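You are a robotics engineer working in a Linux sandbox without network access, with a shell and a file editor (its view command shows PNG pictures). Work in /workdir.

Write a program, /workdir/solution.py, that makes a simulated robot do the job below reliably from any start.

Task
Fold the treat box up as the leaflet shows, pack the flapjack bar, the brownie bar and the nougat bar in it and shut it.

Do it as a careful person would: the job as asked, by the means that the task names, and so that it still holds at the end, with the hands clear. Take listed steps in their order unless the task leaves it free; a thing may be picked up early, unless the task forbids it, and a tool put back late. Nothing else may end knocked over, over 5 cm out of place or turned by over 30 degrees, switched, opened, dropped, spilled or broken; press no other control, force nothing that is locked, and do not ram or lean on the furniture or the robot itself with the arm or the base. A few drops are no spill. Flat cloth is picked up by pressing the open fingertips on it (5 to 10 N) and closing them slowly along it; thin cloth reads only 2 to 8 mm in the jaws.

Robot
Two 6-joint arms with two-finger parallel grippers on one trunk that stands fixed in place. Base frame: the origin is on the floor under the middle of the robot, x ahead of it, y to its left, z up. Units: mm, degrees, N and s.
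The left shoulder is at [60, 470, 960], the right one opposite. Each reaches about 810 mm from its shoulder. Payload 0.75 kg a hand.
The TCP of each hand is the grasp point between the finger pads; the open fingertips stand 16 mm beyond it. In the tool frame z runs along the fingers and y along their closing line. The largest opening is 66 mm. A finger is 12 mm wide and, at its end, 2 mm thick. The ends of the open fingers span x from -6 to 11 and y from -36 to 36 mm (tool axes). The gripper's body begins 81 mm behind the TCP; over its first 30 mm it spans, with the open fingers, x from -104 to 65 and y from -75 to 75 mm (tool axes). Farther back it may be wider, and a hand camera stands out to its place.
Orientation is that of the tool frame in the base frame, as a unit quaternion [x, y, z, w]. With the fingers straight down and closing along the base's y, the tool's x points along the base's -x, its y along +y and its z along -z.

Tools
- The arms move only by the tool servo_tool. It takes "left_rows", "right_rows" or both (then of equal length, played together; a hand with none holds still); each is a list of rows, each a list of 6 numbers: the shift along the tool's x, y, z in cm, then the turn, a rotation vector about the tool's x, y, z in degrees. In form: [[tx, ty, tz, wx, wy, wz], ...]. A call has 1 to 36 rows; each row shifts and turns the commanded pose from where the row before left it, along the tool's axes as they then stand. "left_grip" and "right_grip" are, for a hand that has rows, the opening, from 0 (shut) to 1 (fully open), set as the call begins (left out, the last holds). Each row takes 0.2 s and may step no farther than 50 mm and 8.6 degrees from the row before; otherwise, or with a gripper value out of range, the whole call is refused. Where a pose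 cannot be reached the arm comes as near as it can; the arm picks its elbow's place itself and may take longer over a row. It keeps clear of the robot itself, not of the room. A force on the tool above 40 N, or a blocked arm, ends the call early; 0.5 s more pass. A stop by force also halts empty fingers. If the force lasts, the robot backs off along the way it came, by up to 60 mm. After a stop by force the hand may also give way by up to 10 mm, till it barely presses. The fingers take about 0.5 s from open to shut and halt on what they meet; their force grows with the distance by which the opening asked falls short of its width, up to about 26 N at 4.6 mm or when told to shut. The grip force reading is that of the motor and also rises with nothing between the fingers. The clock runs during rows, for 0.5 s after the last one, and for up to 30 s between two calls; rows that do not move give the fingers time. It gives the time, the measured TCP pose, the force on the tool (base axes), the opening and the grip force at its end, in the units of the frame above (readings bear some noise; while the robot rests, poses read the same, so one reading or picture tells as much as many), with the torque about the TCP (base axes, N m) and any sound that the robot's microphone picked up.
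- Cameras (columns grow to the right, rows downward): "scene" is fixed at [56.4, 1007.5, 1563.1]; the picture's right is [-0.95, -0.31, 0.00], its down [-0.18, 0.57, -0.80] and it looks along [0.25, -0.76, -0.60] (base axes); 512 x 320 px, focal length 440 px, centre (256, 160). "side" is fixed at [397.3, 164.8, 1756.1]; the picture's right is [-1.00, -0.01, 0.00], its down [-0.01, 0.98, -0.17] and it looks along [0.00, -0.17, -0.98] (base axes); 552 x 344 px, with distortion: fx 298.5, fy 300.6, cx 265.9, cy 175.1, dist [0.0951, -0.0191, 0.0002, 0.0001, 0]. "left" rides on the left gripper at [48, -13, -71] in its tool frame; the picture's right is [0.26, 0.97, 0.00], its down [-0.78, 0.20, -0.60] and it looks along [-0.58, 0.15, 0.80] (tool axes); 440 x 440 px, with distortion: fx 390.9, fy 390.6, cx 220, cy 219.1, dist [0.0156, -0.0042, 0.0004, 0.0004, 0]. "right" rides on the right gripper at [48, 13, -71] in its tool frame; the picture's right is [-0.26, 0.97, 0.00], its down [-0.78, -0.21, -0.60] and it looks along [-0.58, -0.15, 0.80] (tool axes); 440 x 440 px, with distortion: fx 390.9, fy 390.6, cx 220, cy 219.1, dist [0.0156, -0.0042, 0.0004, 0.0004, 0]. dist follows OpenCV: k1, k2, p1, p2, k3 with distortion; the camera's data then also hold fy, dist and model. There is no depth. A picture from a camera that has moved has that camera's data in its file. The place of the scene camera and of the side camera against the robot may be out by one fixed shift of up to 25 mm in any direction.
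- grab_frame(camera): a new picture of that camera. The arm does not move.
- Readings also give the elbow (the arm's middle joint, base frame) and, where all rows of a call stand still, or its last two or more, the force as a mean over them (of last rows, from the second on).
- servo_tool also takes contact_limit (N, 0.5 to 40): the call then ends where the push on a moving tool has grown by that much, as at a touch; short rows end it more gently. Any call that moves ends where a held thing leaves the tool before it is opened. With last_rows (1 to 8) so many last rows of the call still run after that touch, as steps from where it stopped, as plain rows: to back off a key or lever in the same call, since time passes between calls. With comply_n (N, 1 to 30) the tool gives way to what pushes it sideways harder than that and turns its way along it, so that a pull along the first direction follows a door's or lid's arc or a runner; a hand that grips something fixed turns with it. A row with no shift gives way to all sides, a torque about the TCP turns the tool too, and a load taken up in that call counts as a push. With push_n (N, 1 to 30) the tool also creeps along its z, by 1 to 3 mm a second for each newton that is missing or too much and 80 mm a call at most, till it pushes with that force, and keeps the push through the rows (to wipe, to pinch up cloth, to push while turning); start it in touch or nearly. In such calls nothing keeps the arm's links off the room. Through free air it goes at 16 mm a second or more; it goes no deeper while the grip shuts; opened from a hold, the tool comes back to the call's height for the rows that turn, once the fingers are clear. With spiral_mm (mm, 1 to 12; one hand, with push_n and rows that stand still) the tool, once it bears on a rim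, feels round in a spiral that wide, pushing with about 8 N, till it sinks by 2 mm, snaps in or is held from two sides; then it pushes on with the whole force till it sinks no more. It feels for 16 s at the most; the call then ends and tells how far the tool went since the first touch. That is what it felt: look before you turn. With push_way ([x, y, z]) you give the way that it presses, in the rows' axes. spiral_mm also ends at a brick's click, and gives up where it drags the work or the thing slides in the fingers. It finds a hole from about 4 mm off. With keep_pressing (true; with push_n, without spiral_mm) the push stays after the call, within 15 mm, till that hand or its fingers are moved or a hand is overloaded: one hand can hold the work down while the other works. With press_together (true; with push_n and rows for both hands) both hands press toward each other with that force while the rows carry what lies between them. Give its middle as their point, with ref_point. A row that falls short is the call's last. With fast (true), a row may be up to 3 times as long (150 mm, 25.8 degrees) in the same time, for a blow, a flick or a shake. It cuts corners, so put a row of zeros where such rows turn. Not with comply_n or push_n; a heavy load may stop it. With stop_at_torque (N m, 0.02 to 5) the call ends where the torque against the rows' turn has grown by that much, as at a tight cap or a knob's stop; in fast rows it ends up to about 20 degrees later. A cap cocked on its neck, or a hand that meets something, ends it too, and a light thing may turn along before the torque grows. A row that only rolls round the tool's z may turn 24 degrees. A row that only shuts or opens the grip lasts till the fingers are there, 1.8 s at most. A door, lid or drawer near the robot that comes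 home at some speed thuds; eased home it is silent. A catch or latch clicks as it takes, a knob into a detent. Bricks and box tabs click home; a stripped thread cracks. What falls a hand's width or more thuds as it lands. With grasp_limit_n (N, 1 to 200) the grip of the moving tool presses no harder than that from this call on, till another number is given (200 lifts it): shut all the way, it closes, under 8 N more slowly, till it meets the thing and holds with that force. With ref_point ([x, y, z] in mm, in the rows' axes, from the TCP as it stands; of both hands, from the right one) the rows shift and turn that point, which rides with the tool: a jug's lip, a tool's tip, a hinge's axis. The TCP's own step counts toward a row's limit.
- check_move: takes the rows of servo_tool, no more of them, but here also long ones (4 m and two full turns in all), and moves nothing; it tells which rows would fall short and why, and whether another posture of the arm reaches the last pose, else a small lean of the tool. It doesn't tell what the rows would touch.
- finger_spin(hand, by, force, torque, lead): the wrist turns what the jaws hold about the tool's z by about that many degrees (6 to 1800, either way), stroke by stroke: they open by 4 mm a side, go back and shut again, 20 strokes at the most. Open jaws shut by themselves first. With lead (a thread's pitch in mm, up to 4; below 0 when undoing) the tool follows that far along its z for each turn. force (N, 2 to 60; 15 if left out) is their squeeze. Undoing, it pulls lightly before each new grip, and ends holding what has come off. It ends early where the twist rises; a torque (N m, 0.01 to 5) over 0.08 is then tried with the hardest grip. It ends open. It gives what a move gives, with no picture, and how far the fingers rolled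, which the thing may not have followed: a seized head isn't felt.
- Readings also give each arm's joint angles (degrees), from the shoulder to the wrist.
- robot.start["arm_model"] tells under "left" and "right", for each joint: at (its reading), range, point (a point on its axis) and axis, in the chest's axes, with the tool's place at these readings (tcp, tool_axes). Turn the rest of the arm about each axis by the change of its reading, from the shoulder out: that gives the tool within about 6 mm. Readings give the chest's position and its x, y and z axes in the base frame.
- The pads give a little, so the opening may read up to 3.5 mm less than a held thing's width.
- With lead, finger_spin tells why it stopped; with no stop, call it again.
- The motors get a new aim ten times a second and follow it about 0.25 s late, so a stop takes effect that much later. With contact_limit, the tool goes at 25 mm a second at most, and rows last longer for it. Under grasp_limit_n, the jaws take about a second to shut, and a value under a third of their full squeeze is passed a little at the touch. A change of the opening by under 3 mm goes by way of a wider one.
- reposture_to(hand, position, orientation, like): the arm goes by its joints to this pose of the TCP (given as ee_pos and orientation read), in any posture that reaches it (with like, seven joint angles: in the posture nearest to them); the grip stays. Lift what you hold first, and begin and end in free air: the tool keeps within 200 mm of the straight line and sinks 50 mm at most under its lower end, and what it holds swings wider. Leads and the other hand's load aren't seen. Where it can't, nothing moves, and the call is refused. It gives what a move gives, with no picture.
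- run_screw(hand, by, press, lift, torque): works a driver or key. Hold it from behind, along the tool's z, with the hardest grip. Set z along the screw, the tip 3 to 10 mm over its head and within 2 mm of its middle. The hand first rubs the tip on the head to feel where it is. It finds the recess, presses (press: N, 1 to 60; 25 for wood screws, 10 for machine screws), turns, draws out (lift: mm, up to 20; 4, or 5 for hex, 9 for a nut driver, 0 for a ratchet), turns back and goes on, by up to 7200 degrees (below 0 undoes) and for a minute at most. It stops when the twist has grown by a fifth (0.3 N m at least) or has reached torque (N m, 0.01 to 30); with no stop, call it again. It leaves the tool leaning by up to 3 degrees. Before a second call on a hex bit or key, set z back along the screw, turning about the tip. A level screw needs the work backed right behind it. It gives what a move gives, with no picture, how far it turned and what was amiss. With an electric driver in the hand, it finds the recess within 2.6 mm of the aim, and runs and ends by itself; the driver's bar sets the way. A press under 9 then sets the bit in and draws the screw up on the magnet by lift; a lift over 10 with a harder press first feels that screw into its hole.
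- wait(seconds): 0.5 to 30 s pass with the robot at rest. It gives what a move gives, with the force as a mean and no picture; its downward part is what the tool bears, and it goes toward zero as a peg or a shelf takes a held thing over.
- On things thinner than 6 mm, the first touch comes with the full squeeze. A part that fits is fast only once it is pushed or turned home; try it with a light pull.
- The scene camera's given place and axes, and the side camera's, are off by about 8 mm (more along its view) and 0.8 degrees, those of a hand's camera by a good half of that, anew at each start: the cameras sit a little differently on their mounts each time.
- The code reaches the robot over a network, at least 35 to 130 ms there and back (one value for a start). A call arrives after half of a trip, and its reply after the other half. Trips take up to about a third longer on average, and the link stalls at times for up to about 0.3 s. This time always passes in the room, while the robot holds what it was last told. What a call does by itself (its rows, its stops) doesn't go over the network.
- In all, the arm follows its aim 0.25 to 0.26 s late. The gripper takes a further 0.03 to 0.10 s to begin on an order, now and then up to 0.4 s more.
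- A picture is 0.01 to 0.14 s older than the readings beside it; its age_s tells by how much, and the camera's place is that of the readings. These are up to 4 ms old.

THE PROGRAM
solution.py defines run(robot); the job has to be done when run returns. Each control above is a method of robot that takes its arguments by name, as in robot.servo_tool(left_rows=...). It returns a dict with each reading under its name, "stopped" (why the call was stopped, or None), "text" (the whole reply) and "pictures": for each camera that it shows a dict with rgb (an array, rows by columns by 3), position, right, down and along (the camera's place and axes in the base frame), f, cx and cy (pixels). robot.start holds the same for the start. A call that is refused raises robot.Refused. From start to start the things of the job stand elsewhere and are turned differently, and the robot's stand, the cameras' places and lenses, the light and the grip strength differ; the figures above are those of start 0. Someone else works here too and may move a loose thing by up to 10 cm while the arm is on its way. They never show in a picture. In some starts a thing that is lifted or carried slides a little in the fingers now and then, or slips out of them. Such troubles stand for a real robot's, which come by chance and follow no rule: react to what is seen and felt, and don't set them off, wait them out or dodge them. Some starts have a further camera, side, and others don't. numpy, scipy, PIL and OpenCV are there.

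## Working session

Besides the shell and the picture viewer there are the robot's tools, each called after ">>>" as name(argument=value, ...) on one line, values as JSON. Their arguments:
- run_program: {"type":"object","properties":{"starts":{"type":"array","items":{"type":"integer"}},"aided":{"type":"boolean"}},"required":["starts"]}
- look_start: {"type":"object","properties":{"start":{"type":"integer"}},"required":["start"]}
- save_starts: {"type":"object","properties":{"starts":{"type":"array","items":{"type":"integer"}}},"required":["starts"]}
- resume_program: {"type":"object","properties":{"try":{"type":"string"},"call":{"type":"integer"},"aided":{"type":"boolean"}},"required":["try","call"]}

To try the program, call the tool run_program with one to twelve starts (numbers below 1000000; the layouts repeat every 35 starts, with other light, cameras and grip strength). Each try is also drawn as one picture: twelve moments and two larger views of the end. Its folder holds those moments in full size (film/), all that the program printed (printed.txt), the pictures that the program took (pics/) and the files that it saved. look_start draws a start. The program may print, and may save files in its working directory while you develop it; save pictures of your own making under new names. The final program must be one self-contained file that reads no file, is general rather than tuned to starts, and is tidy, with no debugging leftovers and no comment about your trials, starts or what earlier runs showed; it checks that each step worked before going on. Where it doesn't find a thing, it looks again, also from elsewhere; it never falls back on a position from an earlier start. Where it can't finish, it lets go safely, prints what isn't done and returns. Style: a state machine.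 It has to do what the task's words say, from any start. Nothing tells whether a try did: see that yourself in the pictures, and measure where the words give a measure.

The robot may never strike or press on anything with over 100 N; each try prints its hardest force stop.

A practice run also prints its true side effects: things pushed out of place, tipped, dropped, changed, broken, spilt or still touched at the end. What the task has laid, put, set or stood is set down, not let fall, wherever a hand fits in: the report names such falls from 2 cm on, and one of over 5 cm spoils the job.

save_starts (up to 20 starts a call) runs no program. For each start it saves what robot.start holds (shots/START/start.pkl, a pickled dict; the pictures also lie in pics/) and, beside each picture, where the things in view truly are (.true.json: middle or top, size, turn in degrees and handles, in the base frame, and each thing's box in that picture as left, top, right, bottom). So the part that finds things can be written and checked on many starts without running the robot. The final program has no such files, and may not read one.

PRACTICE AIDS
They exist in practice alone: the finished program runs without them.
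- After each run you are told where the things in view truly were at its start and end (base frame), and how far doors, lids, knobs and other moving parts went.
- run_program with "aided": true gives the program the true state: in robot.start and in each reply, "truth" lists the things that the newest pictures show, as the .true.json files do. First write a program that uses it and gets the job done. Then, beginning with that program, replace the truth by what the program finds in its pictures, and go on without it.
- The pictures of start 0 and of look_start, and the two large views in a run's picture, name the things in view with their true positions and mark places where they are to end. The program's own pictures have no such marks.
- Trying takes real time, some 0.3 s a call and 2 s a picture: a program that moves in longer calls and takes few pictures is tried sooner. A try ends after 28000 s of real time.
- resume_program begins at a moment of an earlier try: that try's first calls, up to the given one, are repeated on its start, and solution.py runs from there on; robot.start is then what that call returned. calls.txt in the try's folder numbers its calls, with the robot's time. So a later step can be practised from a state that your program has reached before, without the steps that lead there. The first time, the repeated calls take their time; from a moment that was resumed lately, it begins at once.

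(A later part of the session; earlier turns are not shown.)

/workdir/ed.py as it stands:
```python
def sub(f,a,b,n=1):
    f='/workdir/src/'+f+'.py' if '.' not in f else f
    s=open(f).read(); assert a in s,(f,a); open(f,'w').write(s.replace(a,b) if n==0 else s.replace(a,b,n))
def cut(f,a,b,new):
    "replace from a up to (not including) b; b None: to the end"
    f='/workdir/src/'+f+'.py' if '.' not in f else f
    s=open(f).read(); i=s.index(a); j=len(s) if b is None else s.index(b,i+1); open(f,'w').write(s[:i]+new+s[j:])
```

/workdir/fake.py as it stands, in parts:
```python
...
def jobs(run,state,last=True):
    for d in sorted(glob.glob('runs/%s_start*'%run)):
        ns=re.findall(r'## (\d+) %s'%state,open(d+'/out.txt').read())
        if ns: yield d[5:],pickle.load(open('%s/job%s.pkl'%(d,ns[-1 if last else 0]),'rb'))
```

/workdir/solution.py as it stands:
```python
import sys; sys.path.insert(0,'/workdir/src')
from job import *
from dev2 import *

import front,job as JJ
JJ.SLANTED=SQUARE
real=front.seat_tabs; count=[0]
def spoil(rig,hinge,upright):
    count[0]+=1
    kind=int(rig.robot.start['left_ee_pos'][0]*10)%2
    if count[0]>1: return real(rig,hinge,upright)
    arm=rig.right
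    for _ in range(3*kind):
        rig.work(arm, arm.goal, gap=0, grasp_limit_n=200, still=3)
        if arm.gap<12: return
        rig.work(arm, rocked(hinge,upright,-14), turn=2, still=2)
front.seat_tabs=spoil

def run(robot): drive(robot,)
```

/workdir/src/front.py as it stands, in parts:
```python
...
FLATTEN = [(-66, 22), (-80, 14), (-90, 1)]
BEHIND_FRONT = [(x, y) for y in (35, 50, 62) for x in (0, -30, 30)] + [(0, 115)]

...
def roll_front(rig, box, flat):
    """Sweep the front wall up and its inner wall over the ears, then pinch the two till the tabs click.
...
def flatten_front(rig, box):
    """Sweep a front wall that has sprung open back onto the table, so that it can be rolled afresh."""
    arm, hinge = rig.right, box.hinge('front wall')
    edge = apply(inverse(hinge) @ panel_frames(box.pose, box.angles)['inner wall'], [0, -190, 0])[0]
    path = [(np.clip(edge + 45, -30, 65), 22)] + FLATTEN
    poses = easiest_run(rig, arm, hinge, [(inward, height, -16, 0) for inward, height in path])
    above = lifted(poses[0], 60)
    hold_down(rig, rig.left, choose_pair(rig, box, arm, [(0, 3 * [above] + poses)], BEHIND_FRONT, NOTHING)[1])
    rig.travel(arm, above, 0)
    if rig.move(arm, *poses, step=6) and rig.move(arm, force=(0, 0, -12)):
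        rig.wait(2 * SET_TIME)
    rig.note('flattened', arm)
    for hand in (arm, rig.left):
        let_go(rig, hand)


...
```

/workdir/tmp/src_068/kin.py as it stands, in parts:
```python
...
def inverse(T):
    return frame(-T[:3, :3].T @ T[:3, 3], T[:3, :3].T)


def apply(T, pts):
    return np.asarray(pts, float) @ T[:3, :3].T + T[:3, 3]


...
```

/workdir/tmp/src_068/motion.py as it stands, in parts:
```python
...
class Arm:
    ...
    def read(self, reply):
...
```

```bash
cd /workdir && for s in 069_start44 069_start36 068_start49; do echo == $s; grep -E "stage [0-9]+ (slid|e )|prised|pinched" runs/$s/out.txt | head -19 | sed -E 's/  */ /g; s/\[ /[/g; s/ L=.* R[FB]=[0-9]+//; s/ g [0-9.\/]+//' | cut -c1-140; done
```

```text
== 069_start44
396 stage 66 slid [-0. -0.1] e [-4.1 -4.7 -0.2] F [-6 -7 15] [394, 56] 0 LF=85 RF=88 F=0 T=0 I=-0
397 stage 66 slid [0. 0.2] e [-3.4 0.4 0.1] F [-9 -20 12] [394, 57] 0 LF=85 RF=88 F=0 T=0 I=-0
398 stage 66 slid [-0.1 0.4] e [-2.2 1.8 -4.2] F [1 -12 -6] [395, 58] 0 tilt2 LF=85 RF=88 F=0 T=0 I=-0
399 stage 66 slid [0.6 1.8] e [-2.3 -1.1 -5.5] F [-2 -15 -3] [395, 58] 0 LF=85 RF=88 F=6 T=7 I=6
400 stage 66 slid [0.7 1.9] e [-2.4 -1.9 -5.8] F [-2 -13 -3] [395, 58] 0 LF=85 RF=88 F=6 T=13 I=13
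401 stage 66 slid [0.7 2. ] e [-2.3 -4.9 -7.6] F [-9 -18 6] [395, 58] 0 LF=85 RF=88 F=6 T=25 I=15
402 stage 66 slid [0.8 2. ] e [-2.2 -1.9 -6.3] F [-7 -13 4] [395, 58] 0 LF=85 RF=88 F=3 T=46 I=15
405 prised e [-0. -1.2 -2.5] F [0 0 2] [395, 58] 0 LF=85 RF=88 F=-0 T=25 I=1
406 stage 0 slid [0.9 1.9] e [0.9 -0.6 -1.3] F [-3 -3 4] [395, 58] 0 LF=85 RF=88 F=-0 T=25 I=1
407 stage 0 slid [0.9 1.9] e [-3.7 5.4 1.1] F [-4 -4 3] [395, 58] 0 LF=85 RF=88 F=-0 T=25 I=1
408 stage 0 slid [0.6 2.1] e [-3.7 7.1 3.4] F [-1 -3 -5] [395, 58] 0 LF=85 RF=88 F=4 T=34 I=4
409 stage 0 slid [0.6 2.1] e [-3.6 5.7 2.1] F [-2 -4 -4] [395, 58] 0 LF=85 RF=88 F=6 T=42 I=7
410 stage 0 slid [0.6 2.1] e [-3.8 1.5 0.7] F [-2 -4 -4] [395, 58] 0 LF=85 RF=88 F=6 T=50 I=10
411 stage 0 slid [0.6 2.1] e [2.4 -1.8 1.6] F [-6 -10 4] [395, 58] 0 LF=85 RF=88 F=8 T=64 I=10
412 stage 0 slid [0.6 2.1] e [2.4 -1.3 1.5] F [6 0 -3] [395, 58] 0 tilt1 LF=85 RF=88 F=14 T=72 I=10
413 stage 0 slid [0.6 2.1] e [2.2 -2.8 -0. ] F [1 -4 -4] [395, 58] 0 tilt4 LF=85 RF=88 F=14 T=89 I=10
414 stage 54 slid [0.6 2.1] e [0.1 0.6 1. ] F [2 -1 3] [395, 58] 0 tilt1 LF=85 RF=88 F=19 T=101 I=7
415 stage 54 slid [0.6 2.1] e [0.7 -0.5 0.1] F [-6 -10 5] [395, 58] 0 LF=85 RF=88 F=8 T=98 I=4
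416 stage 54 slid [0.6 2.1] e [2.6 -3. 0.1] F [-6 -10 4] [395, 58] 0 F=14 T=126 I=6
== 069_start36
418 stage 66 slid [-0.1 -0. ] e [-3.9 -3. 1. ] F [-11 -11 17] [412, 55] -1 F=0 T=0 I=-0
419 stage 66 slid [0.1 0. ] e [-4.2 1.1 1.6] F [-10 -23 14] [412, 55] -1 F=0 T=0 I=-0
420 stage 66 slid [0.2 0.4] e [-2.6 4.9 -2.3] F [0 -13 -5] [413, 59] 0 F=3 T=3 I=2
421 stage 66 slid [1.3 3.7] e [-3.1 0.5 -3.4] F [-4 -16 -3] [413, 59] 0 F=3 T=10 I=9
422 stage 66 slid [1.4 4. ] e [-3.1 0. -3.5] F [-3 -15 -2] [414, 59] 0 F=5 T=15 I=14
423 stage 66 slid [1.5 4.1] e [-2.7 -1.5 -5.2] F [-7 -15 4] [414, 59] 0 F=4 T=30 I=15
424 stage 66 slid [1.5 4.1] e [-2.9 -0.9 -4.9] F [-7 -12 4] [414, 59] 0 F=3 T=46 I=15
427 prised e [1. -1.2 0.5] F [1 0 2] [414, 59] 0 F=0 T=25 I=0
428 stage 0 slid [1.5 4. ] e [1.9 0.3 0.3] F [-3 -4 4] [414, 59] 0 F=0 T=25 I=0
429 stage 0 slid [1.5 4. ] e [-3.4 6.4 1. ] F [-6 -5 4] [414, 59] 0 F=-0 T=25 I=0
430 stage 0 slid [1.5 4. ] e [-3. 8.7 5.1] F [0 -4 -4] [414, 59] 0 F=4 T=36 I=4
431 stage 0 slid [1.5 4. ] e [-3.1 7. 3.5] F [0 -3 -4] [414, 59] 0 F=7 T=41 I=6
432 stage 0 slid [1.5 4. ] e [-3. 3.2 1.7] F [-2 -4 -3] [414, 59] 0 F=6 T=52 I=10
433 stage 0 slid [1.6 4.1] e [2.6 -0.9 1.6] F [-6 -11 3] [414, 59] 0 F=8 T=66 I=10
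434 stage 0 slid [1.6 4.1] e [2.8 -0.5 2.3] F [7 2 -4] [414, 59] 0 F=19 T=68 I=10
435 stage 0 slid [1.6 4.1] e [1.2 2.6 2.9] F [2 -2 -3] [414, 59] 0 F=34 T=70 I=9
436 stage 54 slid [1.6 4.1] e [0.8 6.3 5.7] F [0 0 6] [414, 59] 0 F=48 T=72 I=8
437 stage 54 slid [1.6 4. ] e [0.8 2.7 2.2] F [-4 -7 5] [414, 59] 0 F=61 T=73 I=8
438 stage 54 slid [1.6 4. ] e [0.5 2.9 1.4] F [-6 -7 4] [414, 59] 0 F=83 T=62 I=6
== 068_start49
404 stage 66 e [-3.8 -2.6 -0.3] F [-7 -6 15] [423, 55] 3 F=0 T=0 I=-0
405 stage 66 e [-1.7 -1.1 -0.6] F [-10 -23 13] [423, 55] 3 F=0 T=0 I=-0
406 stage 66 e [-1.3 1. -7.1] F [-1 -16 -6] [424, 56] 3 F=3 T=1 I=1
407 stage 66 e [-1. -0.2 -5.8] F [-1 -15 -3] [424, 57] 3 F=4 T=9 I=8
408 stage 66 e [-1. -1.5 -6.7] F [-2 -14 -4] [424, 57] 3 F=6 T=13 I=12
409 stage 66 e [-0.6 -6.4 -7.7] F [-10 -19 5] [424, 57] 3 F=10 T=17 I=14
410 stage 66 e [1.4 -4.9 -7.1] F [-6 -14 3] [424, 57] 3 F=8 T=35 I=15
413 prised e [1. -1.6 -1.7] F [1 1 3] [424, 57] 3 F=0 T=18 I=-0
414 stage 0 e [1.8 -0.7 -2.4] F [-5 -3 4] [425, 57] 3 F=0 T=18 I=-0
415 stage 0 e [-4.7 1.6 -3.8] F [-9 -9 7] [425, 57] 3 F=-0 T=16 I=-0
416 stage 0 e [-4.3 1.6 -1.1] F [-5 -8 -1] [425, 57] 3 F=-0 T=29 I=6
417 stage 0 e [-4.3 4.2 0.6] F [-4 -8 -1] [425, 57] 3 F=-0 T=43 I=11
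418 stage 0 e [-1.9 2.4 0.5] F [-3 -5 -3] [425, 57] 3 F=1 T=55 I=12
419 stage 0 e [3.3 -1.2 0.8] F [-7 -10 3] [425, 57] 3 F=8 T=66 I=9
420 stage 0 e [3.2 -1. -0.1] F [7 0 -4] [425, 57] 3 F=18 T=69 I=9
421 stage 0 e [3.5 -2.2 -0.8] F [1 -3 -4] [425, 57] 3 F=29 T=71 I=9
422 stage 54 e [2.4 2.9 3.5] F [3 0 6] [425, 57] 3 F=48 T=72 I=8
423 stage 54 e [2.2 0.7 1.1] F [-4 -7 4] [425, 57] 3 F=62 T=72 I=8
424 stage 54 e [1.9 2.6 2. ] F [-3 -5 5] [425, 57] 3 F=84 T=60 I=6
```

```bash
cd /workdir && sed -n 1,60p src/ears.py; cat fake.py; grep -n "close_front" runs/069_start{44,36,49,54}/out.txt | head -30 | cut -c1-80
```

```text
from fold import *

# ---------------------------------------------------------------- one hand holds the box down, the other folds

HOLD = (0.0, 0.0, -25.0)


def choose_hold(rig, box, arm, spots, obstacles, swings=(0, 25, -25, 50, -50), shift=np.eye(4), clear=10.0):
    """The best pose, with its cost, in which the open fingertips can press on the card at one of the spots."""
    toward, card = box.place[2] - 90 * np.sign(arm.shoulder[1]), box.raised_points()
    options = [(i / 20 + (swing / 90) ** 2 + (lean / 90) ** 2 + roll / 3600, spot, swing, lean, roll)
               for (i, spot), swing, lean, roll in product(enumerate(spots), swings, (10, 20, 28, 35, 42), (0, 180))]
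    best, least = None, np.inf
    for cost, spot, swing, lean, roll in sorted(options):
        if cost >= least:
            break
        T = tip_pose(apply(box.pose, [*spot, CARD / 2]), leaning(toward + swing, lean, roll), 0, FULL_GAP)
        cost += rig.strain(arm, [lifted(T, 90), T, shift @ T, lifted(shift @ T, 90)], obstacles) + max(clear - finger_room(T, FULL_GAP, card), 0) ** 2 / 25
        if cost < least:
            best, least = T, cost
    return best, least


def choose_pair(rig, box, worker, ways, spots, obstacles, **choices):
    """Of some ways (cost, poses) for the working hand, the best one together with a hold for the other hand."""
    ranked = sorted(((cost + rig.strain(worker, poses[::3] + poses[-1:], obstacles), poses) for cost, poses in ways),
                    key=lambda way: way[0])
    best, least = None, np.inf
    for cost, poses in ranked[:8]:
        if cost >= least:
            break
        taken = np.r_[as_balls(box.raised_points()), swept(worker, poses[::3] + poses[-1:])]
        hold, more = choose_hold(rig, box, rig.other(worker), spots, taken, **choices)
        if cost + more < least:
            best, least = (poses, hold), cost + more
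    if best is None:
        raise Trouble('the two hands find no room at the box')
    return best


def hold_down(rig, arm, T, force=HOLD):
    rig.travel(arm, lifted(T, 55), FULL_GAP)
    rig.move(arm, T, step=14)
    rig.move(arm, force=force)


def let_go(rig, arm):
    rig.move(arm, arm.goal, arm.goal, lifted(arm.goal, 70))


def drag_box(rig, box, place):
    """Press on both ends of the box and slide it over the table."""
    lack = place - box.place
    begin, end = box.pose, on_table(place + np.r_[6 * unit(lack[:2]), np.clip(lack[2] / 4, -1.5, 1.5)], CARD / 2)
    holds = {}
    for arm, ys in ((rig.left, (205, 170, 110)), (rig.right, (-110, -50, -165, -10))):
        spots = [(x, y) for y in ys for x in (0, -40) if y > -80 or sum(box.angles[name] for name in FRONT) < 6]
        holds[arm], _ = choose_hold(rig, box, arm, spots, as_balls(box.raised_points()), shift=end @ inverse(begin))
        if holds[arm] is None:
            raise Trouble('the %s hand cannot slide the box' % arm.name)
import sys,pickle,re,glob,time; sys.path.insert(0,'src')
from job import *
np.set_printoptions(suppress=True,linewidth=200,precision=1)
LOG=[]
def play(self,runs,**o):
    for arm,run in runs.items():
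        for T,f in run:
            q=arm.joints_for(T,nearest=True)
            if gap_between(arm.chain(q)[0],T)[0]>15: raise Trouble('reach')
            arm.q=arm.goal_q=q; arm.goal=T; arm.force=np.asarray(f,float)
            a,b=[arm_balls(x,x.q) for x in self.arms]
            LOG.append(min((cdist(a[:,:3],b[:,:3])-a[:,3:]-b[:,3]).min(),*[finger_room(x.pose,x.gap,o[None,:3])-o[3] for x,B in zip(self.arms,(b,a)) for o in B[:10]]))
        if arm.name+'_grip' in o: arm.gap=max(66*o[arm.name+'_grip'],8.4)
    return True
Rig.play=play; Rig.wait=lambda s,t:None; Rig.expect=lambda s,a:True; Rig.note=lambda *a:None
def jobs(run,state,last=True):
    for d in sorted(glob.glob('runs/%s_start*'%run)):
        ns=re.findall(r'## (\d+) %s'%state,open(d+'/out.txt').read())
        if ns: yield d[5:],pickle.load(open('%s/job%s.pkl'%(d,ns[-1 if last else 0]),'rb'))
runs/069_start44/out.txt:141:## 391 close_front t=853 real 526
runs/069_start44/out.txt:166:## 428 close_front t=915 real 571
runs/069_start44/out.txt:170:## 446 close_front t=976 real 606
runs/069_start44/out.txt:188:## 477 close_front t=1036 real 645
runs/069_start44/out.txt:192:## 495 close_front t=1097 real 680
runs/069_start44/out.txt:210:## 526 close_front t=1157 real 722
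runs/069_start44/out.txt:214:## 544 close_front t=1218 real 757
runs/069_start44/out.txt:232:## 575 close_front t=1279 real 795
runs/069_start44/out.txt:236:## 593 close_front t=1340 real 831
runs/069_start44/out.txt:239:## 610 close_front t=1385 real 856
runs/069_start44/out.txt:257:## 639 close_front t=1443 real 893
runs/069_start44/out.txt:261:## 657 close_front t=1504 real 930
runs/069_start44/out.txt:279:## 687 close_front t=1561 real 968
runs/069_start44/out.txt:283:## 705 close_front t=1622 real 1004
runs/069_start36/out.txt:153:## 413 close_front t=870 real 522
runs/069_start36/out.txt:178:## 449 close_front t=933 real 567
runs/069_start36/out.txt:182:## 467 close_front t=995 real 602
runs/069_start36/out.txt:203:## 503 close_front t=1066 real 654
runs/069_start49/out.txt:161:## 409 close_front t=891 real 538
runs/069_start49/out.txt:186:## 447 close_front t=957 real 584
runs/069_start49/out.txt:190:## 465 close_front t=1019 real 619
runs/069_start49/out.txt:208:## 496 close_front t=1080 real 656
runs/069_start49/out.txt:212:## 514 close_front t=1142 real 693
runs/069_start49/out.txt:215:## 531 close_front t=1189 real 717
runs/069_start49/out.txt:233:## 560 close_front t=1249 real 754
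runs/069_start49/out.txt:237:## 578 close_front t=1312 real 789
runs/069_start49/out.txt:255:## 608 close_front t=1371 real 827
runs/069_start49/out.txt:259:## 626 close_front t=1433 real 862
runs/069_start49/out.txt:277:## 656 close_front t=1491 real 901
runs/069_start49/out.txt:281:## 674 close_front t=1554 real 937
```

```bash
cd /workdir && cat > t45.py <<'E'
from fake import *
import front
real=front.hold_down
def hd(rig,arm,T,force=(0,0,-25)):
    print('  hold',apply(inverse(rig.box.pose),apply(T,TIP))[:2],end=''); real(rig,arm,T,force)
front.hold_down=hd
for run in sys.argv[1:]:
  for n,j in jobs(run,'close_front',False):
    print(n,end=''); j.rig.clicks=0
    front.roll_front(j.rig,j.box,True); print()
E
python3 t45.py 069
```

```text
069_start22  hold [ 0. 35.]
069_start36  hold [ 0. 35.]
069_start44  hold [  0. 115.]
069_start49  hold [  0. 115.]
069_start54  hold [  0. 115.]
069_start63  hold [ 0. 35.]
```

```bash
cd /workdir && cat > e.py <<'E'
from ed import *
sub('front',"for x in (0, -30, 30)] + [(0, 115)]","for x in (0, -30, 30)]")
sub('front',"[(0, 3 * [above] + poses)], BEHIND_FRONT, NOTHING)","[(0, 3 * [above] + poses)], BEHIND_FRONT + [(0, 115)], NOTHING)")
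E
PYTHONPATH=. python3 e.py; cat build.py; cat t21.py | head -60; cat t44.py
```

```text
import re,ast,sys,builtins
MODS='kin motion boxmodel rig picture edges eyes fold ears front lid bars worktop job'.split()
DOC=open('src/doc.txt').read()
parts=[]
for m in MODS:
    t=open('src/%s.py'%m).read()
    t=re.sub(r'^from \w+ import \*\n+','',t)
    parts.append(t.strip('\n')+'\n')
src=DOC+'\n'+'\n\n'.join(parts)
src=re.sub(r"    def expect\(self, arm\):\n(        .*\n)+\n",'',src).replace('self.expect(arm)','arm.learn()').replace('rig.expect(arm)','arm.learn()')
lines=src.split('\n'); drop=set()
for n in ast.walk(ast.parse(src)):
    if isinstance(n,ast.Expr) and '.note(' in ast.unparse(n) or \
       isinstance(n,ast.Assign) and getattr(n.targets[0],'attr','')=='report':
        drop|=set(range(n.lineno-1,n.end_lineno))
src='\n'.join(l for i,l in enumerate(lines) if i not in drop)
src=re.sub(r'(\n# -{20,}.*\n(?:#.*\n)*)\n+(def|class) ',r'\1\n\2 ',src)
tree=ast.parse(src)
assert not re.search(r'note\(|report|truth|open\(',src),re.search(r'.*(note\(|report|truth|open\().*',src)
defs=[n.name for n in ast.walk(tree) if isinstance(n,(ast.FunctionDef,ast.ClassDef))]+[t.id for n in tree.body if isinstance(n,ast.Assign) for t in n.targets if isinstance(t,ast.Name)]+[a.asname or a.name for n in tree.body if isinstance(n,(ast.Import,ast.ImportFrom)) for a in n.names]
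defs+=[n.attr for n in ast.walk(tree) if isinstance(n,ast.Attribute) and isinstance(n.ctx,ast.Store)]
used={n.id for n in ast.walk(tree) if isinstance(n,ast.Name) and isinstance(n.ctx,ast.Load)}|{n.attr for n in ast.walk(tree) if isinstance(n,ast.Attribute) and isinstance(n.ctx,ast.Load)}|{n.value for n in ast.walk(tree) if isinstance(n,ast.Constant) and isinstance(n.value,str)}
print('unused:',sorted(set(defs)-used-{'__init__'}))
for f in ast.walk(tree):
    if isinstance(f,ast.FunctionDef):
        st={n.id for n in ast.walk(f) if isinstance(n,ast.Name) and isinstance(n.ctx,ast.Store)}|{a.arg for a in f.args.args}
        ld={n.id for n in ast.walk(f) if isinstance(n,ast.Name) and isinstance(n.ctx,ast.Load)}
        if st-ld-{'_','self'}: print('unused in',f.name,st-ld-{'_','self'})
top=[n.name for n in tree.body if isinstance(n,(ast.FunctionDef,ast.ClassDef))]+[t.id for n in tree.body if isinstance(n,ast.Assign) for t in n.targets if isinstance(t,ast.Name)]
print('twice:',{n for n in top if top.count(n)>1})
out=sys.argv[1] if len(sys.argv)>1 else 'solution.py'
open(out,'w').write(src); print(out,len(src.split('\n')),'lines, longest',max(map(len,src.split('\n'))))
from t20 import *
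from worktop import *
import types
Rig.note=lambda *a:None
ims=[]
def P(p): return np.int32(np.c_[(500-p[:,1])/4,(780-p[:,0])/4])
for s in (list(map(int,sys.argv[1:])) or range(35)):
    t0=time.time()
    box=Box(); box.place=D[s][0]; bars=the_bars(); T=truth(s)
    rig=Rig(types.SimpleNamespace(start=pickle.load(open(f'shots/{s}/start.pkl','rb'))),box,bars); rig.leaflet=D[s][2]
    for b in bars: b.place=np.r_[T[b.name]['centre'][:2],T[b.name]['yaw']]
    w=Worktop(rig,[Picture(*D[s][1][0])]); o=[]
    im=np.zeros((150,240,3),np.uint8); cv2.fillConvexPoly(im,P(np.array([w.corner,[800,w.corner[1]],[800,600],[w.corner[0],600]])),(90,90,90))
    for p in P(np.r_[rig.leaflet,rig.clutter]): cv2.circle(im,tuple(p.tolist()),1,(255,255,255))
    for pn in PANELS.values(): cv2.fillPoly(im,[P(apply(on_table(w.place),pn.outline))],(0,160,160))
    for pn in PANELS.values(): cv2.polylines(im,[P(apply(box.pose,pn.outline))],True,(0,255,255))
    col=dict(orange=(0,100,255),purple=(255,0,200),blue=(255,120,0))
    for b in bars: cv2.polylines(im,[cv2.convexHull(P(b.points))],True,col[b.colour])
    def stage(way):
        b,places=w.clearing_move(way)
        for i,pl in enumerate(places):
            if plan_carry(rig,b,grips_at(rig,b,pl),SLANTED): c=min(g[0] for g in grips_at(rig,b,b.place,0,SLANTED)); b.place=pl; o.append('%s#%d/%.1f/%.1f'%(b.name[0],i,w.report,c)); return 1
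        o.append('NOPLACE %s %.1f'%(b.name[0],w.report))
    for k in range(4):
        way=[b for b in bars if w.room_beside_blank(b.points).min()<IN_THE_WAY]
        if not way or not stage(way): break
    for b in bars: cv2.fillConvexPoly(im,cv2.convexHull(P(b.points)),col[b.colour])
    box.place=w.place+[0,-45,0]; box.angles={k:90. for k in CREASES}; box.angles.update({'back wall':41,'lid':5,'lid flap':58}); o.append('|')
    for b in bars:
        pl=np.r_[apply(box.pose,[b.slot,8,0])[:2],box.place[2]+90]
        e=grips_at(rig,b,pl,CARD,[(-b.slot/10,0)])
        r=plan_carry(rig,b,e,SQUARE) or (stage([b]) and plan_carry(rig,b,e,SQUARE)); g=grips_at(rig,b,b.place)
        o.append('%.1f+%.1f%s'%(min([x[0] for x in g]+[99]),min([x[0] for x in e]+[99]),'' if r else ' NOPACK')); b.place=pl; b.floor=3
    print(s,np.int32(w.corner),np.int32(w.place),*o,'%.0fs'%(time.time()-t0)); ims.append(im)
mont(ims,'tmp/a.png',2,480,300,sys.argv[1:] or [str(s) for s in range(35)])
from fake import *
for n,j in jobs('068','close_front',False):
    print(n[9:],end=' ')
    for A in ((0,0,0),(52,37,70),(66,50,62),(30,50,10)):
        LOG.clear(); t=time.time(); j.box.angles.update(zip(FRONT,A))
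        try: j.rig.park(j.rig.right); flatten_front(j.rig,j.box) if A[0] else roll_front(j.rig,j.box,True); print(' room %d'%min(LOG),end='')
        except Trouble as e: print(' ',e,end='')
    print()
j=pickle.load(open('runs/068_start63/job824.pkl','rb')); draw_nearer(j.rig,j.bars[2]); print(j.rig.right.goal[:3,3])
```

```bash
cd /workdir && grep -n "anchor_now\|lean_now\|squeeze" src/*.py | grep -v "^src/dev" ; cat >> build.py <<'E'
import symtable
tab=symtable.symtable(src,'s','exec'); known={s.get_name() for s in tab.get_symbols() if s.is_assigned() or s.is_imported() or s.is_namespace()}|set(dir(builtins))
def walk(t):
    for s in t.get_symbols():
        if s.is_global() and s.is_referenced() and s.get_name() not in known: print('UNDEFINED',s.get_name(),'in',t.get_name())
    for c in t.get_children(): walk(c)
walk(tab)
E
python3 build.py tmp/built.py; cat src/fold.py; timeout 500 python3 t21.py 10 19 34 9 4 28
```

```text
src/fold.py:32:    def anchor_now(self):
src/fold.py:35:    def lean_now(self):
src/fold.py:102:    A low panel's edge is wedged against the finger, so a light squeeze takes it along as far as the hand
src/fold.py:121:        rig.note('shut %.1f lean %.1f' % (snug, crease.lean_now()), arm)
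src/motion.py:45:        self.squeeze = reply[self.name + '_grip_force']
unused: ['anchor_now', 'lean_now', 'squeeze']
twice: set()
tmp/built.py 2075 lines, longest 155
from eyes import *

# ---------------------------------------------------------------- folding a crease with one hand

LEVEL = -2.5                # the lean with one fingertip on the card and the other on the table
MOST_LEAN = 50.0
FLAT = 6.0
SLIDING = 40.0              # a panel this steep to the closing line slides along the finger
SET_TIME = 5.0


def springs_back_to(angle):
    return 0.62 * (angle - 8.7)


class Crease:
    """A hand astride a crease that lies on the table.

    One fingertip (the anchor) presses on the card beside the crease. The other takes the panel
    along as the hand leans over the anchor and closes.
    """

    def __init__(self, arm, hinge, length, along, side, tilts, most_lean=MOST_LEAN):
        self.arm, self.length, self.side, self.tilts, self.along, self.most_lean = arm, length, side, tilts, along, most_lean
        self.hinge = hinge @ frame([0, along, 0])

    def pose(self, anchor, lean, gap, height=0.0):
        tilt = np.interp(lean, [10, self.most_lean], self.tilts)
        R = rot_y(lean) @ rot_x(tilt) @ hand_axes([0, 0, -1], [self.side, 0, 0])
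        return self.hinge @ tip_pose([anchor, 0, CARD / 2 + height], R, self.side, gap)

    def anchor_now(self):
        return apply(inverse(self.hinge) @ self.arm.pose, TIP + [0, self.side * self.arm.gap / 2, 0])

    def lean_now(self):
        across = self.side * (inverse(self.hinge) @ self.arm.pose)[:3, 1]
        return np.degrees(np.arctan2(-across[2], across[0]))

    def seen_from_anchor(self, anchor, lean, angle):
        """For points on the panel's outer face: how far across the jaws and how far up the fingers they lie."""
        face = np.c_[-np.linspace(0, self.length, 50), np.zeros(50), np.full(50, -CARD / 2)] @ rot_y(angle).T
        local = (face - [anchor, 0, CARD / 2 + 2.5 * np.sin(np.radians(max(lean, 0)))]) @ rot_y(lean)
        return -local[:, 0], local[:, 2]

    def gap_for(self, anchor, lean, angle):
        across, depth = self.seen_from_anchor(anchor, lean, angle)
        return (across - 0.096 * depth)[depth >= min(0, depth.max())].max()

    def lean_for(self, anchor, angle, depth):
        """The lean at which the panel's edge lies so far up the fingers."""
        across, height = [v[-1] for v in self.seen_from_anchor(anchor, 0, angle)]
        return np.degrees(np.arccos(np.clip(depth / np.hypot(across, height), -1, 1)) - np.arctan2(across, height))


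def choose_crease(rig, hinge, length, spots, anchor, leans, obstacles=NOTHING):
    """The arm, the spot along the hinge and the tilt of the hand that suit best."""
    tilts = (0, 10, -10, 20, -20, 30, -30)
    options = sorted(product(tilts, tilts, spots, rig.arms, (1, -1)), key=lambda o: o[0] ** 2 + (o[1] - o[0]) ** 2)
    best, least = None, np.inf
    for first, last, along, arm, side in options:
        cost = (first ** 2 + (last - first) ** 2) / 600
        if cost >= least:
            break
        crease = Crease(arm, hinge, length, along, side, (first, last), leans[-1])
        poses = [crease.pose(anchor, lean, 60 - 0.8 * lean) for lean in leans]
        cost += rig.strain(arm, [lifted(poses[0], CRUISE - TABLE)] + poses, obstacles)
        if cost < least:
            cost += abs(arm.joints_for(poses[0])[5]) / 2000 + abs(along) / 2000
        if cost < least:
            best, least = crease, cost
    if best is None:
        raise Trouble('no hand can get astride the crease')
    return best


def plan_stroke(crease, angle, top):
    """Where the anchor goes, and the stages (panel's angle, lean, gap) of a stroke."""
    anchor = min(FULL_GAP - 4.5 - crease.length * np.cos(np.radians(min(angle, 90))), 38)
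    least = LEVEL if angle < FLAT else 0.0
    depth = min(crease.seen_from_anchor(anchor, least, angle)[1][-1], max(crease.length - 0.7 * anchor - 5, 10))
    lean = least if angle < SLIDING else np.clip(crease.lean_for(anchor, angle, depth + 3), 0, angle - SLIDING)
    while lean > 1 and crease.gap_for(anchor, lean, angle) > FULL_GAP - 5:
        lean -= 1
    stages = [(angle, lean, crease.gap_for(anchor, lean, angle))]
    if angle < SLIDING:
        depth = crease.seen_from_anchor(anchor, lean, angle)[1][-1]
        while lean < (32 if least < 0 else crease.most_lean - 3) and angle < min(top - 17, 100):
            angle += 4.0
            lean = max(lean, crease.lean_for(anchor, angle, depth))
            stages.append((angle, lean, crease.gap_for(anchor, lean, angle)))
    else:
        for angle in np.linspace(angle, top, int((top - angle) / 11) + 2)[1:]:
            most = min(lean + 16, crease.most_lean, max(angle - SLIDING - 15, lean))
            lean = np.clip(crease.lean_for(anchor, angle, depth), lean, most)
            stages.append((angle, lean, crease.gap_for(anchor, lean, angle)))
    return anchor, stages


def fold_stroke(rig, crease, angle, top):
    """Fold a panel on from the angle it has, and hold it there so that the crease sets.

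    A low panel's edge is wedged against the finger, so a light squeeze takes it along as far as the hand
    leans. A steep one slides along the finger and follows the closing jaws up to the top.
    Tells whether the stroke ran to its end.
    """
    arm = crease.arm
    anchor, stages = plan_stroke(crease, angle, top)
    _, lean, snug = stages[0]
    wide = min(snug + 9, FULL_GAP)
    begin = crease.pose(anchor - 1, lean, wide)
    rig.travel(arm, begin @ frame([0, 0, -12 - crease.length * np.sin(np.radians(min(angle, 90)))]), wide)
    rig.settle(arm)
    going = rig.move(arm, begin, step=10) and rig.move(arm, crease.pose(anchor, lean, wide), force=crease.hinge[:3, :3] @ (3, 0, -24))
    rig.note(('stage', crease, angle, lean, wide), arm)
    going = going and rig.move(arm, force=arm.firm) and rig.move(arm, force=arm.firm)
    passed = stages[:1]
    rig.note(('stage', crease, angle, lean, wide), arm)
    if angle < SLIDING:
        shut = stages[-1][2] - 10
        going = going and rig.move(arm, crease.pose(anchor, lean, snug - 1), force=arm.force, gap=shut, grasp_limit_n=9, still=4)
        rig.note('shut %.1f lean %.1f' % (snug, crease.lean_now()), arm)
        easing = [(angle, lean + by, snug) for by in (0, 0, 0.3, 0.7, 1.4)]
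        poses = [crease.pose(anchor, lean, gap - 2) for _, lean, gap in easing + stages[1:]]
        half, push = len(easing) + len(stages) // 2, arm.firm
        for part, share in ((poses[:half], 1.0), (poses[half:], 0.8)):
            going = going and rig.move(arm, arm.goal, *part, force=share * push, turn=4, gap=shut,
                                       grasp_limit_n=np.interp(angle, (FLAT, 20), (13, 9)))
        passed = stages[::-5][::-1]
    else:
        for reached, lean, gap in stages[1:]:
            if going:
                going = rig.work(arm, crease.pose(anchor, lean, gap), force=arm.firm, gap=gap, turn=4, grasp_limit_n=200)
                passed.append((reached, lean, gap))
                rig.note(('stage', crease, reached, lean, gap), arm)
    rig.note('top %.0f %.0f %.1f' % passed[-1], arm)
    if going:
        rig.wait(SET_TIME)
        rig.note('held', arm)
        rig.move(arm, force=(0, 0, -8))
    for reached, lean, gap in passed[-2::-1 - (angle >= SLIDING)] or passed:
        gap = min(gap + 8, FULL_GAP)
        rig.move(arm, crease.pose(anchor, lean, gap), force=(0, 0, -5), gap=gap, turn=7, grasp_limit_n=200)
        if reached < springs_back_to(passed[-1][0]):
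            break
    rig.move(arm, arm.goal, arm.goal @ frame([0, 0, -50]))
    rig.note('released', arm)
    return going
10 [ 296 -304] [402  69   0] b#0/0.0/0.0 | 0.0+1.0 n#0/0.2/4.2 0.0+1.7 0.0+0.0 2s
19 [ 246 -364] [402  59   0] | 0.0+0.7 n#0/0.0/2.7 0.0+1.1 0.0+0.0 1s
34 [ 196 -294] [402  69   0] f#0/0.0/0.0 | 0.0+1.0 0.0+1.7 b#0/0.0/2.9 0.0+0.0 2s
9 [ 246 -338] [402  69   0] | 0.0+1.0 n#0/0.0/1.6 0.0+1.7 0.0+0.0 1s
4 [ 246 -264] [402  69   0] f#0/0.1/0.0 b#0/0.0/0.0 | 0.0+1.0 n#0/0.1/1.3 0.0+1.7 0.0+0.0 3s
28 [ 206 -314] [402  69   0] | 0.0+1.0 0.0+1.7 1.5+0.0 0s
```

```bash
cd /workdir && python3 - <<'E'
t=open('build.py').read()
t=t.replace("""isinstance(n,ast.Assign) and getattr(n.targets[0],'attr','')=='report':
        drop|=set(range(n.lineno-1,n.end_lineno))""","""isinstance(n,ast.Assign) and getattr(n.targets[0],'attr','') in ('report','squeeze'):
        drop|=set(range(n.lineno-1,n.end_lineno))
    if isinstance(n,ast.FunctionDef) and n.name in ('anchor_now','lean_now'):
        drop|=set(range(n.lineno-1,n.end_lineno+1))""")
open('build.py','w').write(t)
E
python3 build.py && cp solution.py tmp/built_070.py && cp -r src tmp/src_070 && python3 -c "import solution" && head -40 solution.py; head -c 600 runs/069_start36/calls.txt; ls runs/069_start36 | grep -v pkl
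```

```text
unused: []
twice: set()
solution.py 2067 lines, longest 155
"""Fold the treat box, pack the three bars in it and shut it.

The job is a state machine (class Job, at the end). It first learns, from views of the flat blank, how
the soft arms and the cameras truly stand. After each piece of work it fits a model of the hinged blank
to new pictures, and goes on only when they show that the work is done.

Units are mm, degrees, N and s. Poses are 4 x 4 matrices, in the base frame unless said otherwise.
"""

from collections import Counter, namedtuple
from itertools import permutations, product

import numpy as np
import cv2
from scipy.ndimage import gaussian_filter1d, map_coordinates, maximum_filter1d
from scipy.spatial import ConvexHull, cKDTree
from scipy.spatial.distance import cdist
from scipy.spatial.transform import Rotation as Rot

# ---------------------------------------------------------------- geometry

def rot_x(deg):
    c, s = np.cos(np.radians(deg)), np.sin(np.radians(deg))
    return np.array([[1, 0, 0], [0, c, -s], [0, s, c]])


def rot_y(deg):
    c, s = np.cos(np.radians(deg)), np.sin(np.radians(deg))
    return np.array([[c, 0, s], [0, 1, 0], [-s, 0, c]])


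def rot_z(deg):
    c, s = np.cos(np.radians(deg)), np.sin(np.radians(deg))
    return np.array([[c, -s, 0], [s, c, 0], [0, 0, 1]])


def rot_vec(deg3):
    return cv2.Rodrigues(np.radians(np.asarray(deg3, float)))[0]


1 3.2 s servo_tool
2 5.6 s servo_tool
3 5.6 s grab_frame
4 5.7 s grab_frame
5 8.1 s grab_frame
6 8.1 s grab_frame
7 14.3 s servo_tool
8 15.3 s wait
9 15.4 s grab_frame
10 19.4 s servo_tool
11 20.4 s wait
12 20.5 s grab_frame
13 23.5 s servo_tool
14 24.7 s wait
15 24.8 s grab_frame
16 32.6 s servo_tool
17 34.7 s servo_tool
18 35.8 s wait
19 35.9 s grab_frame
20 38.9 s servo_tool
21 39.9 s wait
22 40.0 s grab_frame
23 47.8 s servo_tool
24 50.8 s servo_tool
25 51.9 s wait
26 51.9 s grab_frame
27 57.1 s servo_tool
28 58.2 s wait
29 58.3 s grab_frame
30 63.1 s servo_tool
31 64.2 s wait
32 64.2 s grcalls.txt
film
film.png
out.txt
pics
printed.txt
solution.py
```

>>> run_program(starts=[70,71,72,73,74,75,76,77,78,79,80,81], aided=false)

```text
start 70: the program ran to its end; ended at 1855 s after 913 calls; force stops 2, the hardest at 46 N; side effects: none; picture: runs/070_start70/film.png
truly, at the start (base frame, mm): treat box middle [395.0, 78.0, 742.0], turned -17.0 degrees; flapjack bar middle [302.0, -172.0, 750.0], turned -92.0 degrees; treat box inside top [395.0, 79.0, 743.0], turned -17.0 degrees; brownie bar middle [437.0, -185.0, 750.0], turned 74.0 degrees; nougat bar middle [547.0, -144.0, 749.0], turned -97.0 degrees; treat box left side middle [279.0, 112.0, 742.0], turned to -0.0 degrees (shut 90.0, open 0.0); treat box front wall middle [363.0, -28.0, 742.0], turned to 0.0 degrees (shut 90.0, open 0.0); treat box inner wall middle [347.0, -80.0, 742.0], turned to 0.0 degrees (shut 90.0, open 0.0); treat box left front ear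 middle [247.0, 5.0, 742.0], turned to 0.0 degrees (shut 90.0, open 0.0); treat box wall top middle [355.0, -55.0, 742.0], turned to 0.0 degrees (shut 90.0, open 0.0); treat box back wall middle [427.0, 184.0, 742.0], turned to -0.1 degrees (shut 90.0, open 0.0); treat box left back ear middle [311.0, 218.0, 742.0], turned to -0.0 degrees (shut 90.0, open 0.0); treat box right front ear middle [478.0, -65.0, 742.0], turned to 0.0 degrees (shut 90.0, open 0.0); treat box right side middle [510.0, 43.0, 742.0], turned to -0.0 degrees (shut 90.0, open 0.0); treat box right back ear middle [542.0, 149.0, 742.0], turned to -0.0 degrees (shut 90.0, open 0.0); treat box lid middle [457.0, 285.0, 741.0], turned to 0.1 degrees (shut 90.0, open 0.0)
truly, at the end (base frame, mm): treat box middle [410.0, 24.0, 741.0], turned -1.0 degrees; flapjack bar middle [351.0, 28.0, 753.0], turned -91.0 degrees; treat box inside top [410.0, 26.0, 743.0], turned -1.0 degrees; brownie bar middle [409.0, 30.0, 753.0], turned -91.0 degrees; nougat bar middle [466.0, 24.0, 752.0], turned -91.0 degrees; thumb screw middle [465.0, 565.0, 763.0], turned 90.0 degrees; thumb screw middle [525.0, 565.0, 763.0], turned 90.0 degrees; box leaflet middle [705.0, 149.0, 873.0], turned -92.0 degrees; treat box right back ear middle [480.0, 107.0, 766.0], turned to 89.4 degrees (shut 90.0, open 0.0); treat box back wall middle [411.0, 112.0, 766.0], turned to 87.5 degrees (shut 90.0, open 0.0); parts pad middle [465.0, 640.0, 750.0], turned -90.0 degrees; camera cover middle [493.0, 670.0, 755.0], turned -90.0 degrees; treat box wall top middle [409.0, -59.0, 789.0], turned to 93.3 degrees (shut 90.0, open 0.0); treat box left back ear middle [341.0, 109.0, 766.0], turned to 89.4 degrees (shut 90.0, open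 0.0); face plate middle [390.0, 670.0, 761.0], turned -90.0 degrees; treat box front wall middle [409.0, -63.0, 766.0], turned to 89.4 degrees (shut 90.0, open 0.0)
truly, parts that move: treat box left side turns from 90 (shut) to 0 (open) degrees: -0 at the start, -0 to 143.8 on the way, 89.7 at the end; treat box front wall turns from 90 (shut) to 0 (open) degrees: 0 at the start, -0.1 to 90.9 on the way, 89.4 at the end; treat box inner wall turns from 90 (shut) to 0 (open) degrees: 0 at the start, -0.1 to 109.9 on the way, 85.8 at the end; treat box left front ear turns from 90 (shut) to 0 (open) degrees: 0 at the start, -21.5 to 143.5 on the way, 89.6 at the end; treat box wall top turns from 90 (shut) to 0 (open) degrees: 0 at the start, 0 to 98.1 on the way, 93.3 at the end; treat box back wall turns from 90 (shut) to 0 (open) degrees: -0.1 at the start, -0.3 to 90.6 on the way, 87.5 at the end; treat box left back ear turns from 90 (shut) to 0 (open) degrees: -0 at the start, -21.5 to 148.5 on the way, 89.4 at the end; treat box right front ear turns from 90 (shut) to 0 (open) degrees: 0 at the start, -21 to 150.1 on the way, 89.6 at the end

start 71: the program ran to its end; ended at 1814 s after 910 calls; force stops 2, the hardest at 40 N; side effects: none; picture: runs/070_start71/film.png
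truly, at the start (base frame, mm): treat box middle [438.0, 97.0, 742.0], turned -9.0 degrees; flapjack bar middle [343.0, -253.0, 750.0], turned 97.0 degrees; treat box inside top [438.0, 98.0, 743.0], turned -9.0 degrees; brownie bar middle [490.0, -240.0, 750.0], turned -64.0 degrees; nougat bar middle [610.0, -207.0, 749.0], turned 119.0 degrees; treat box left front ear middle [302.0, 4.0, 742.0], turned to 0.1 degrees (shut 90.0, open 0.0); treat box left side middle [319.0, 115.0, 742.0], turned to -0.0 degrees (shut 90.0, open 0.0); treat box front wall middle [421.0, -13.0, 742.0], turned to 0.1 degrees (shut 90.0, open 0.0); treat box wall top middle [417.0, -40.0, 742.0], turned to -0.0 degrees (shut 90.0, open 0.0); treat box inner wall middle [413.0, -66.0, 742.0], turned to -0.0 degrees (shut 90.0, open 0.0); treat box left back ear middle [336.0, 224.0, 742.0], turned to 0.0 degrees (shut 90.0, open 0.0); treat box back wall middle [455.0, 206.0, 742.0], turned to 0.5 degrees (shut 90.0, open 0.0); treat box right front ear middle [540.0, -33.0, 742.0], turned to 0.2 degrees (shut 90.0, open 0.0); treat box right side middle [557.0, 78.0, 742.0], turned to 0.0 degrees (shut 90.0, open 0.0); treat box right back ear middle [574.0, 187.0, 742.0], turned to 0.0 degrees (shut 90.0, open 0.0); treat box left lid wing middle [363.0, 330.0, 744.0], turned to -0.0 degrees (shut 90.0, open 0.0)
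truly, at the end (base frame, mm): treat box middle [411.0, 9.0, 741.0], turned 0.0 degrees; flapjack bar middle [354.0, 16.0, 753.0], turned 90.0 degrees; treat box inside top [411.0, 11.0, 743.0], turned 0.0 degrees; brownie bar middle [417.0, 13.0, 753.0], turned -90.0 degrees; nougat bar middle [471.0, 12.0, 752.0], turned 89.0 degrees; thumb screw middle [465.0, 465.0, 763.0], turned 90.0 degrees; thumb screw middle [525.0, 465.0, 763.0], turned 90.0 degrees; parts pad middle [465.0, 540.0, 750.0], turned -90.0 degrees; camera cover middle [493.0, 570.0, 755.0], turned -90.0 degrees; face plate middle [390.0, 570.0, 761.0], turned -90.0 degrees; treat box wall top middle [412.0, -74.0, 789.0], turned to 93.5 degrees (shut 90.0, open 0.0); treat box right back ear middle [481.0, 93.0, 766.0], turned to 89.4 degrees (shut 90.0, open 0.0); treat box back wall middle [411.0, 97.0, 766.0], turned to 87.5 degrees (shut 90.0, open 0.0); treat box right front ear middle [479.0, -74.0, 766.0], turned to 89.6 degrees (shut 90.0, open 0.0); treat box front wall middle [412.0, -78.0, 766.0], turned to 89.4 degrees (shut 90.0, open 0.0); treat box inner wall middle [412.0, -70.0, 765.0], turned to 85.6 degrees (shut 90.0, open 0.0)
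truly, parts that move: treat box left front ear turns from 90 (shut) to 0 (open) degrees: 0.1 at the start, -47.7 to 145.3 on the way, 89.6 at the end; treat box left side turns from 90 (shut) to 0 (open) degrees: -0 at the start, -0 to 151 on the way, 89.7 at the end; treat box front wall turns from 90 (shut) to 0 (open) degrees: 0.1 at the start, -0.1 to 90.6 on the way, 89.4 at the end; treat box wall top turns from 90 (shut) to 0 (open) degrees: -0 at the start, -0 to 97.5 on the way, 93.5 at the end; treat box inner wall turns from 90 (shut) to 0 (open) degrees: -0 at the start, -0.1 to 109.7 on the way, 85.6 at the end; treat box left back ear turns from 90 (shut) to 0 (open) degrees: 0 at the start, -47.7 to 151.6 on the way, 89.4 at the end; treat box back wall turns from 90 (shut) to 0 (open) degrees: 0.5 at the start, -0.5 to 90.5 on the way, 87.5 at the end; treat box right front ear turns from 90 (shut) to 0 (open) degrees: 0.2 at the start, -25.8 to 151.8 on the way, 89.6 at the end

start 72: the program ran to its end; ended at 1994 s after 971 calls; force stops 1, the hardest at 40 N; side effects: none; picture: runs/070_start72/film.png
truly, at the start (base frame, mm): treat box middle [476.0, 96.0, 741.0], turned 5.0 degrees; flapjack bar middle [307.0, -146.0, 750.0], turned 97.0 degrees; treat box inside top [476.0, 97.0, 743.0], turned 5.0 degrees; brownie bar middle [466.0, -139.0, 752.0], turned 83.0 degrees; nougat bar middle [565.0, -124.0, 751.0], turned 110.0 degrees; treat box left side middle [355.0, 86.0, 741.0], turned to -0.0 degrees (shut 90.0, open 0.0); treat box left front ear middle [365.0, -26.0, 742.0], turned to -0.0 degrees (shut 90.0, open 0.0); treat box left back ear middle [346.0, 195.0, 741.0], turned to 0.0 degrees (shut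 90.0, open 0.0); treat box inner wall middle [489.0, -69.0, 741.0], turned to -0.0 degrees (shut 90.0, open 0.0); treat box wall top middle [487.0, -42.0, 742.0], turned to -0.0 degrees (shut 90.0, open 0.0); treat box front wall middle [485.0, -15.0, 742.0], turned to 0.0 degrees (shut 90.0, open 0.0); treat box back wall middle [466.0, 206.0, 741.0], turned to -0.0 degrees (shut 90.0, open 0.0); treat box left lid wing middle [347.0, 305.0, 741.0], turned to 0.0 degrees (shut 90.0, open 0.0); treat box lid middle [458.0, 311.0, 741.0], turned to 0.0 degrees (shut 90.0, open 0.0); treat box right front ear middle [605.0, -6.0, 741.0], turned to -0.0 degrees (shut 90.0, open 0.0); treat box right side middle [596.0, 106.0, 741.0], turned to 0.0 degrees (shut 90.0, open 0.0)
truly, at the end (base frame, mm): treat box middle [400.0, 23.0, 741.0], turned -1.0 degrees; flapjack bar middle [342.0, 28.0, 753.0], turned 89.0 degrees; treat box inside top [400.0, 25.0, 743.0], turned -1.0 degrees; brownie bar middle [404.0, 31.0, 753.0], turned 89.0 degrees; nougat bar middle [459.0, 28.0, 752.0], turned 89.0 degrees; thumb screw middle [465.0, 565.0, 763.0], turned 90.0 degrees; thumb screw middle [525.0, 565.0, 763.0], turned 90.0 degrees; treat box right back ear middle [471.0, 105.0, 766.0], turned to 89.4 degrees (shut 90.0, open 0.0); treat box back wall middle [402.0, 111.0, 766.0], turned to 87.5 degrees (shut 90.0, open 0.0); parts pad middle [465.0, 640.0, 750.0], turned -90.0 degrees; camera cover middle [493.0, 670.0, 755.0], turned -90.0 degrees; face plate middle [390.0, 670.0, 761.0], turned -90.0 degrees; treat box wall top middle [398.0, -60.0, 789.0], turned to 93.6 degrees (shut 90.0, open 0.0); treat box left back ear middle [332.0, 108.0, 766.0], turned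 to 89.4 degrees (shut 90.0, open 0.0); treat box right front ear middle [465.0, -61.0, 766.0], turned to 89.6 degrees (shut 90.0, open 0.0); treat box front wall middle [398.0, -63.0, 766.0], turned to 89.4 degrees (shut 90.0, open 0.0)
truly, parts that move: treat box left side turns from 90 (shut) to 0 (open) degrees: -0 at the start, -0 to 151.9 on the way, 89.8 at the end; treat box left front ear turns from 90 (shut) to 0 (open) degrees: -0 at the start, -49.2 to 144.5 on the way, 89.6 at the end; treat box left back ear turns from 90 (shut) to 0 (open) degrees: 0 at the start, -49.2 to 153.6 on the way, 89.4 at the end; treat box inner wall turns from 90 (shut) to 0 (open) degrees: -0 at the start, -0 to 110.5 on the way, 85.5 at the end; treat box wall top turns from 90 (shut) to 0 (open) degrees: -0 at the start, -0 to 97.9 on the way, 93.6 at the end; treat box front wall turns from 90 (shut) to 0 (open) degrees: 0 at the start, 0 to 90.6 on the way, 89.4 at the end; treat box back wall turns from 90 (shut) to 0 (open) degrees: -0 at the start, -0.4 to 90.6 on the way, 87.5 at the end; treat box left lid wing turns from 90 (shut) to 0 (open) degrees: 0 at the start, 0 to 164.7 on the way, 96 at the end

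start 73: the program ran to its end; ended at 1814 s after 880 calls; force stops 0; side effects: none; picture: runs/070_start73/film.png
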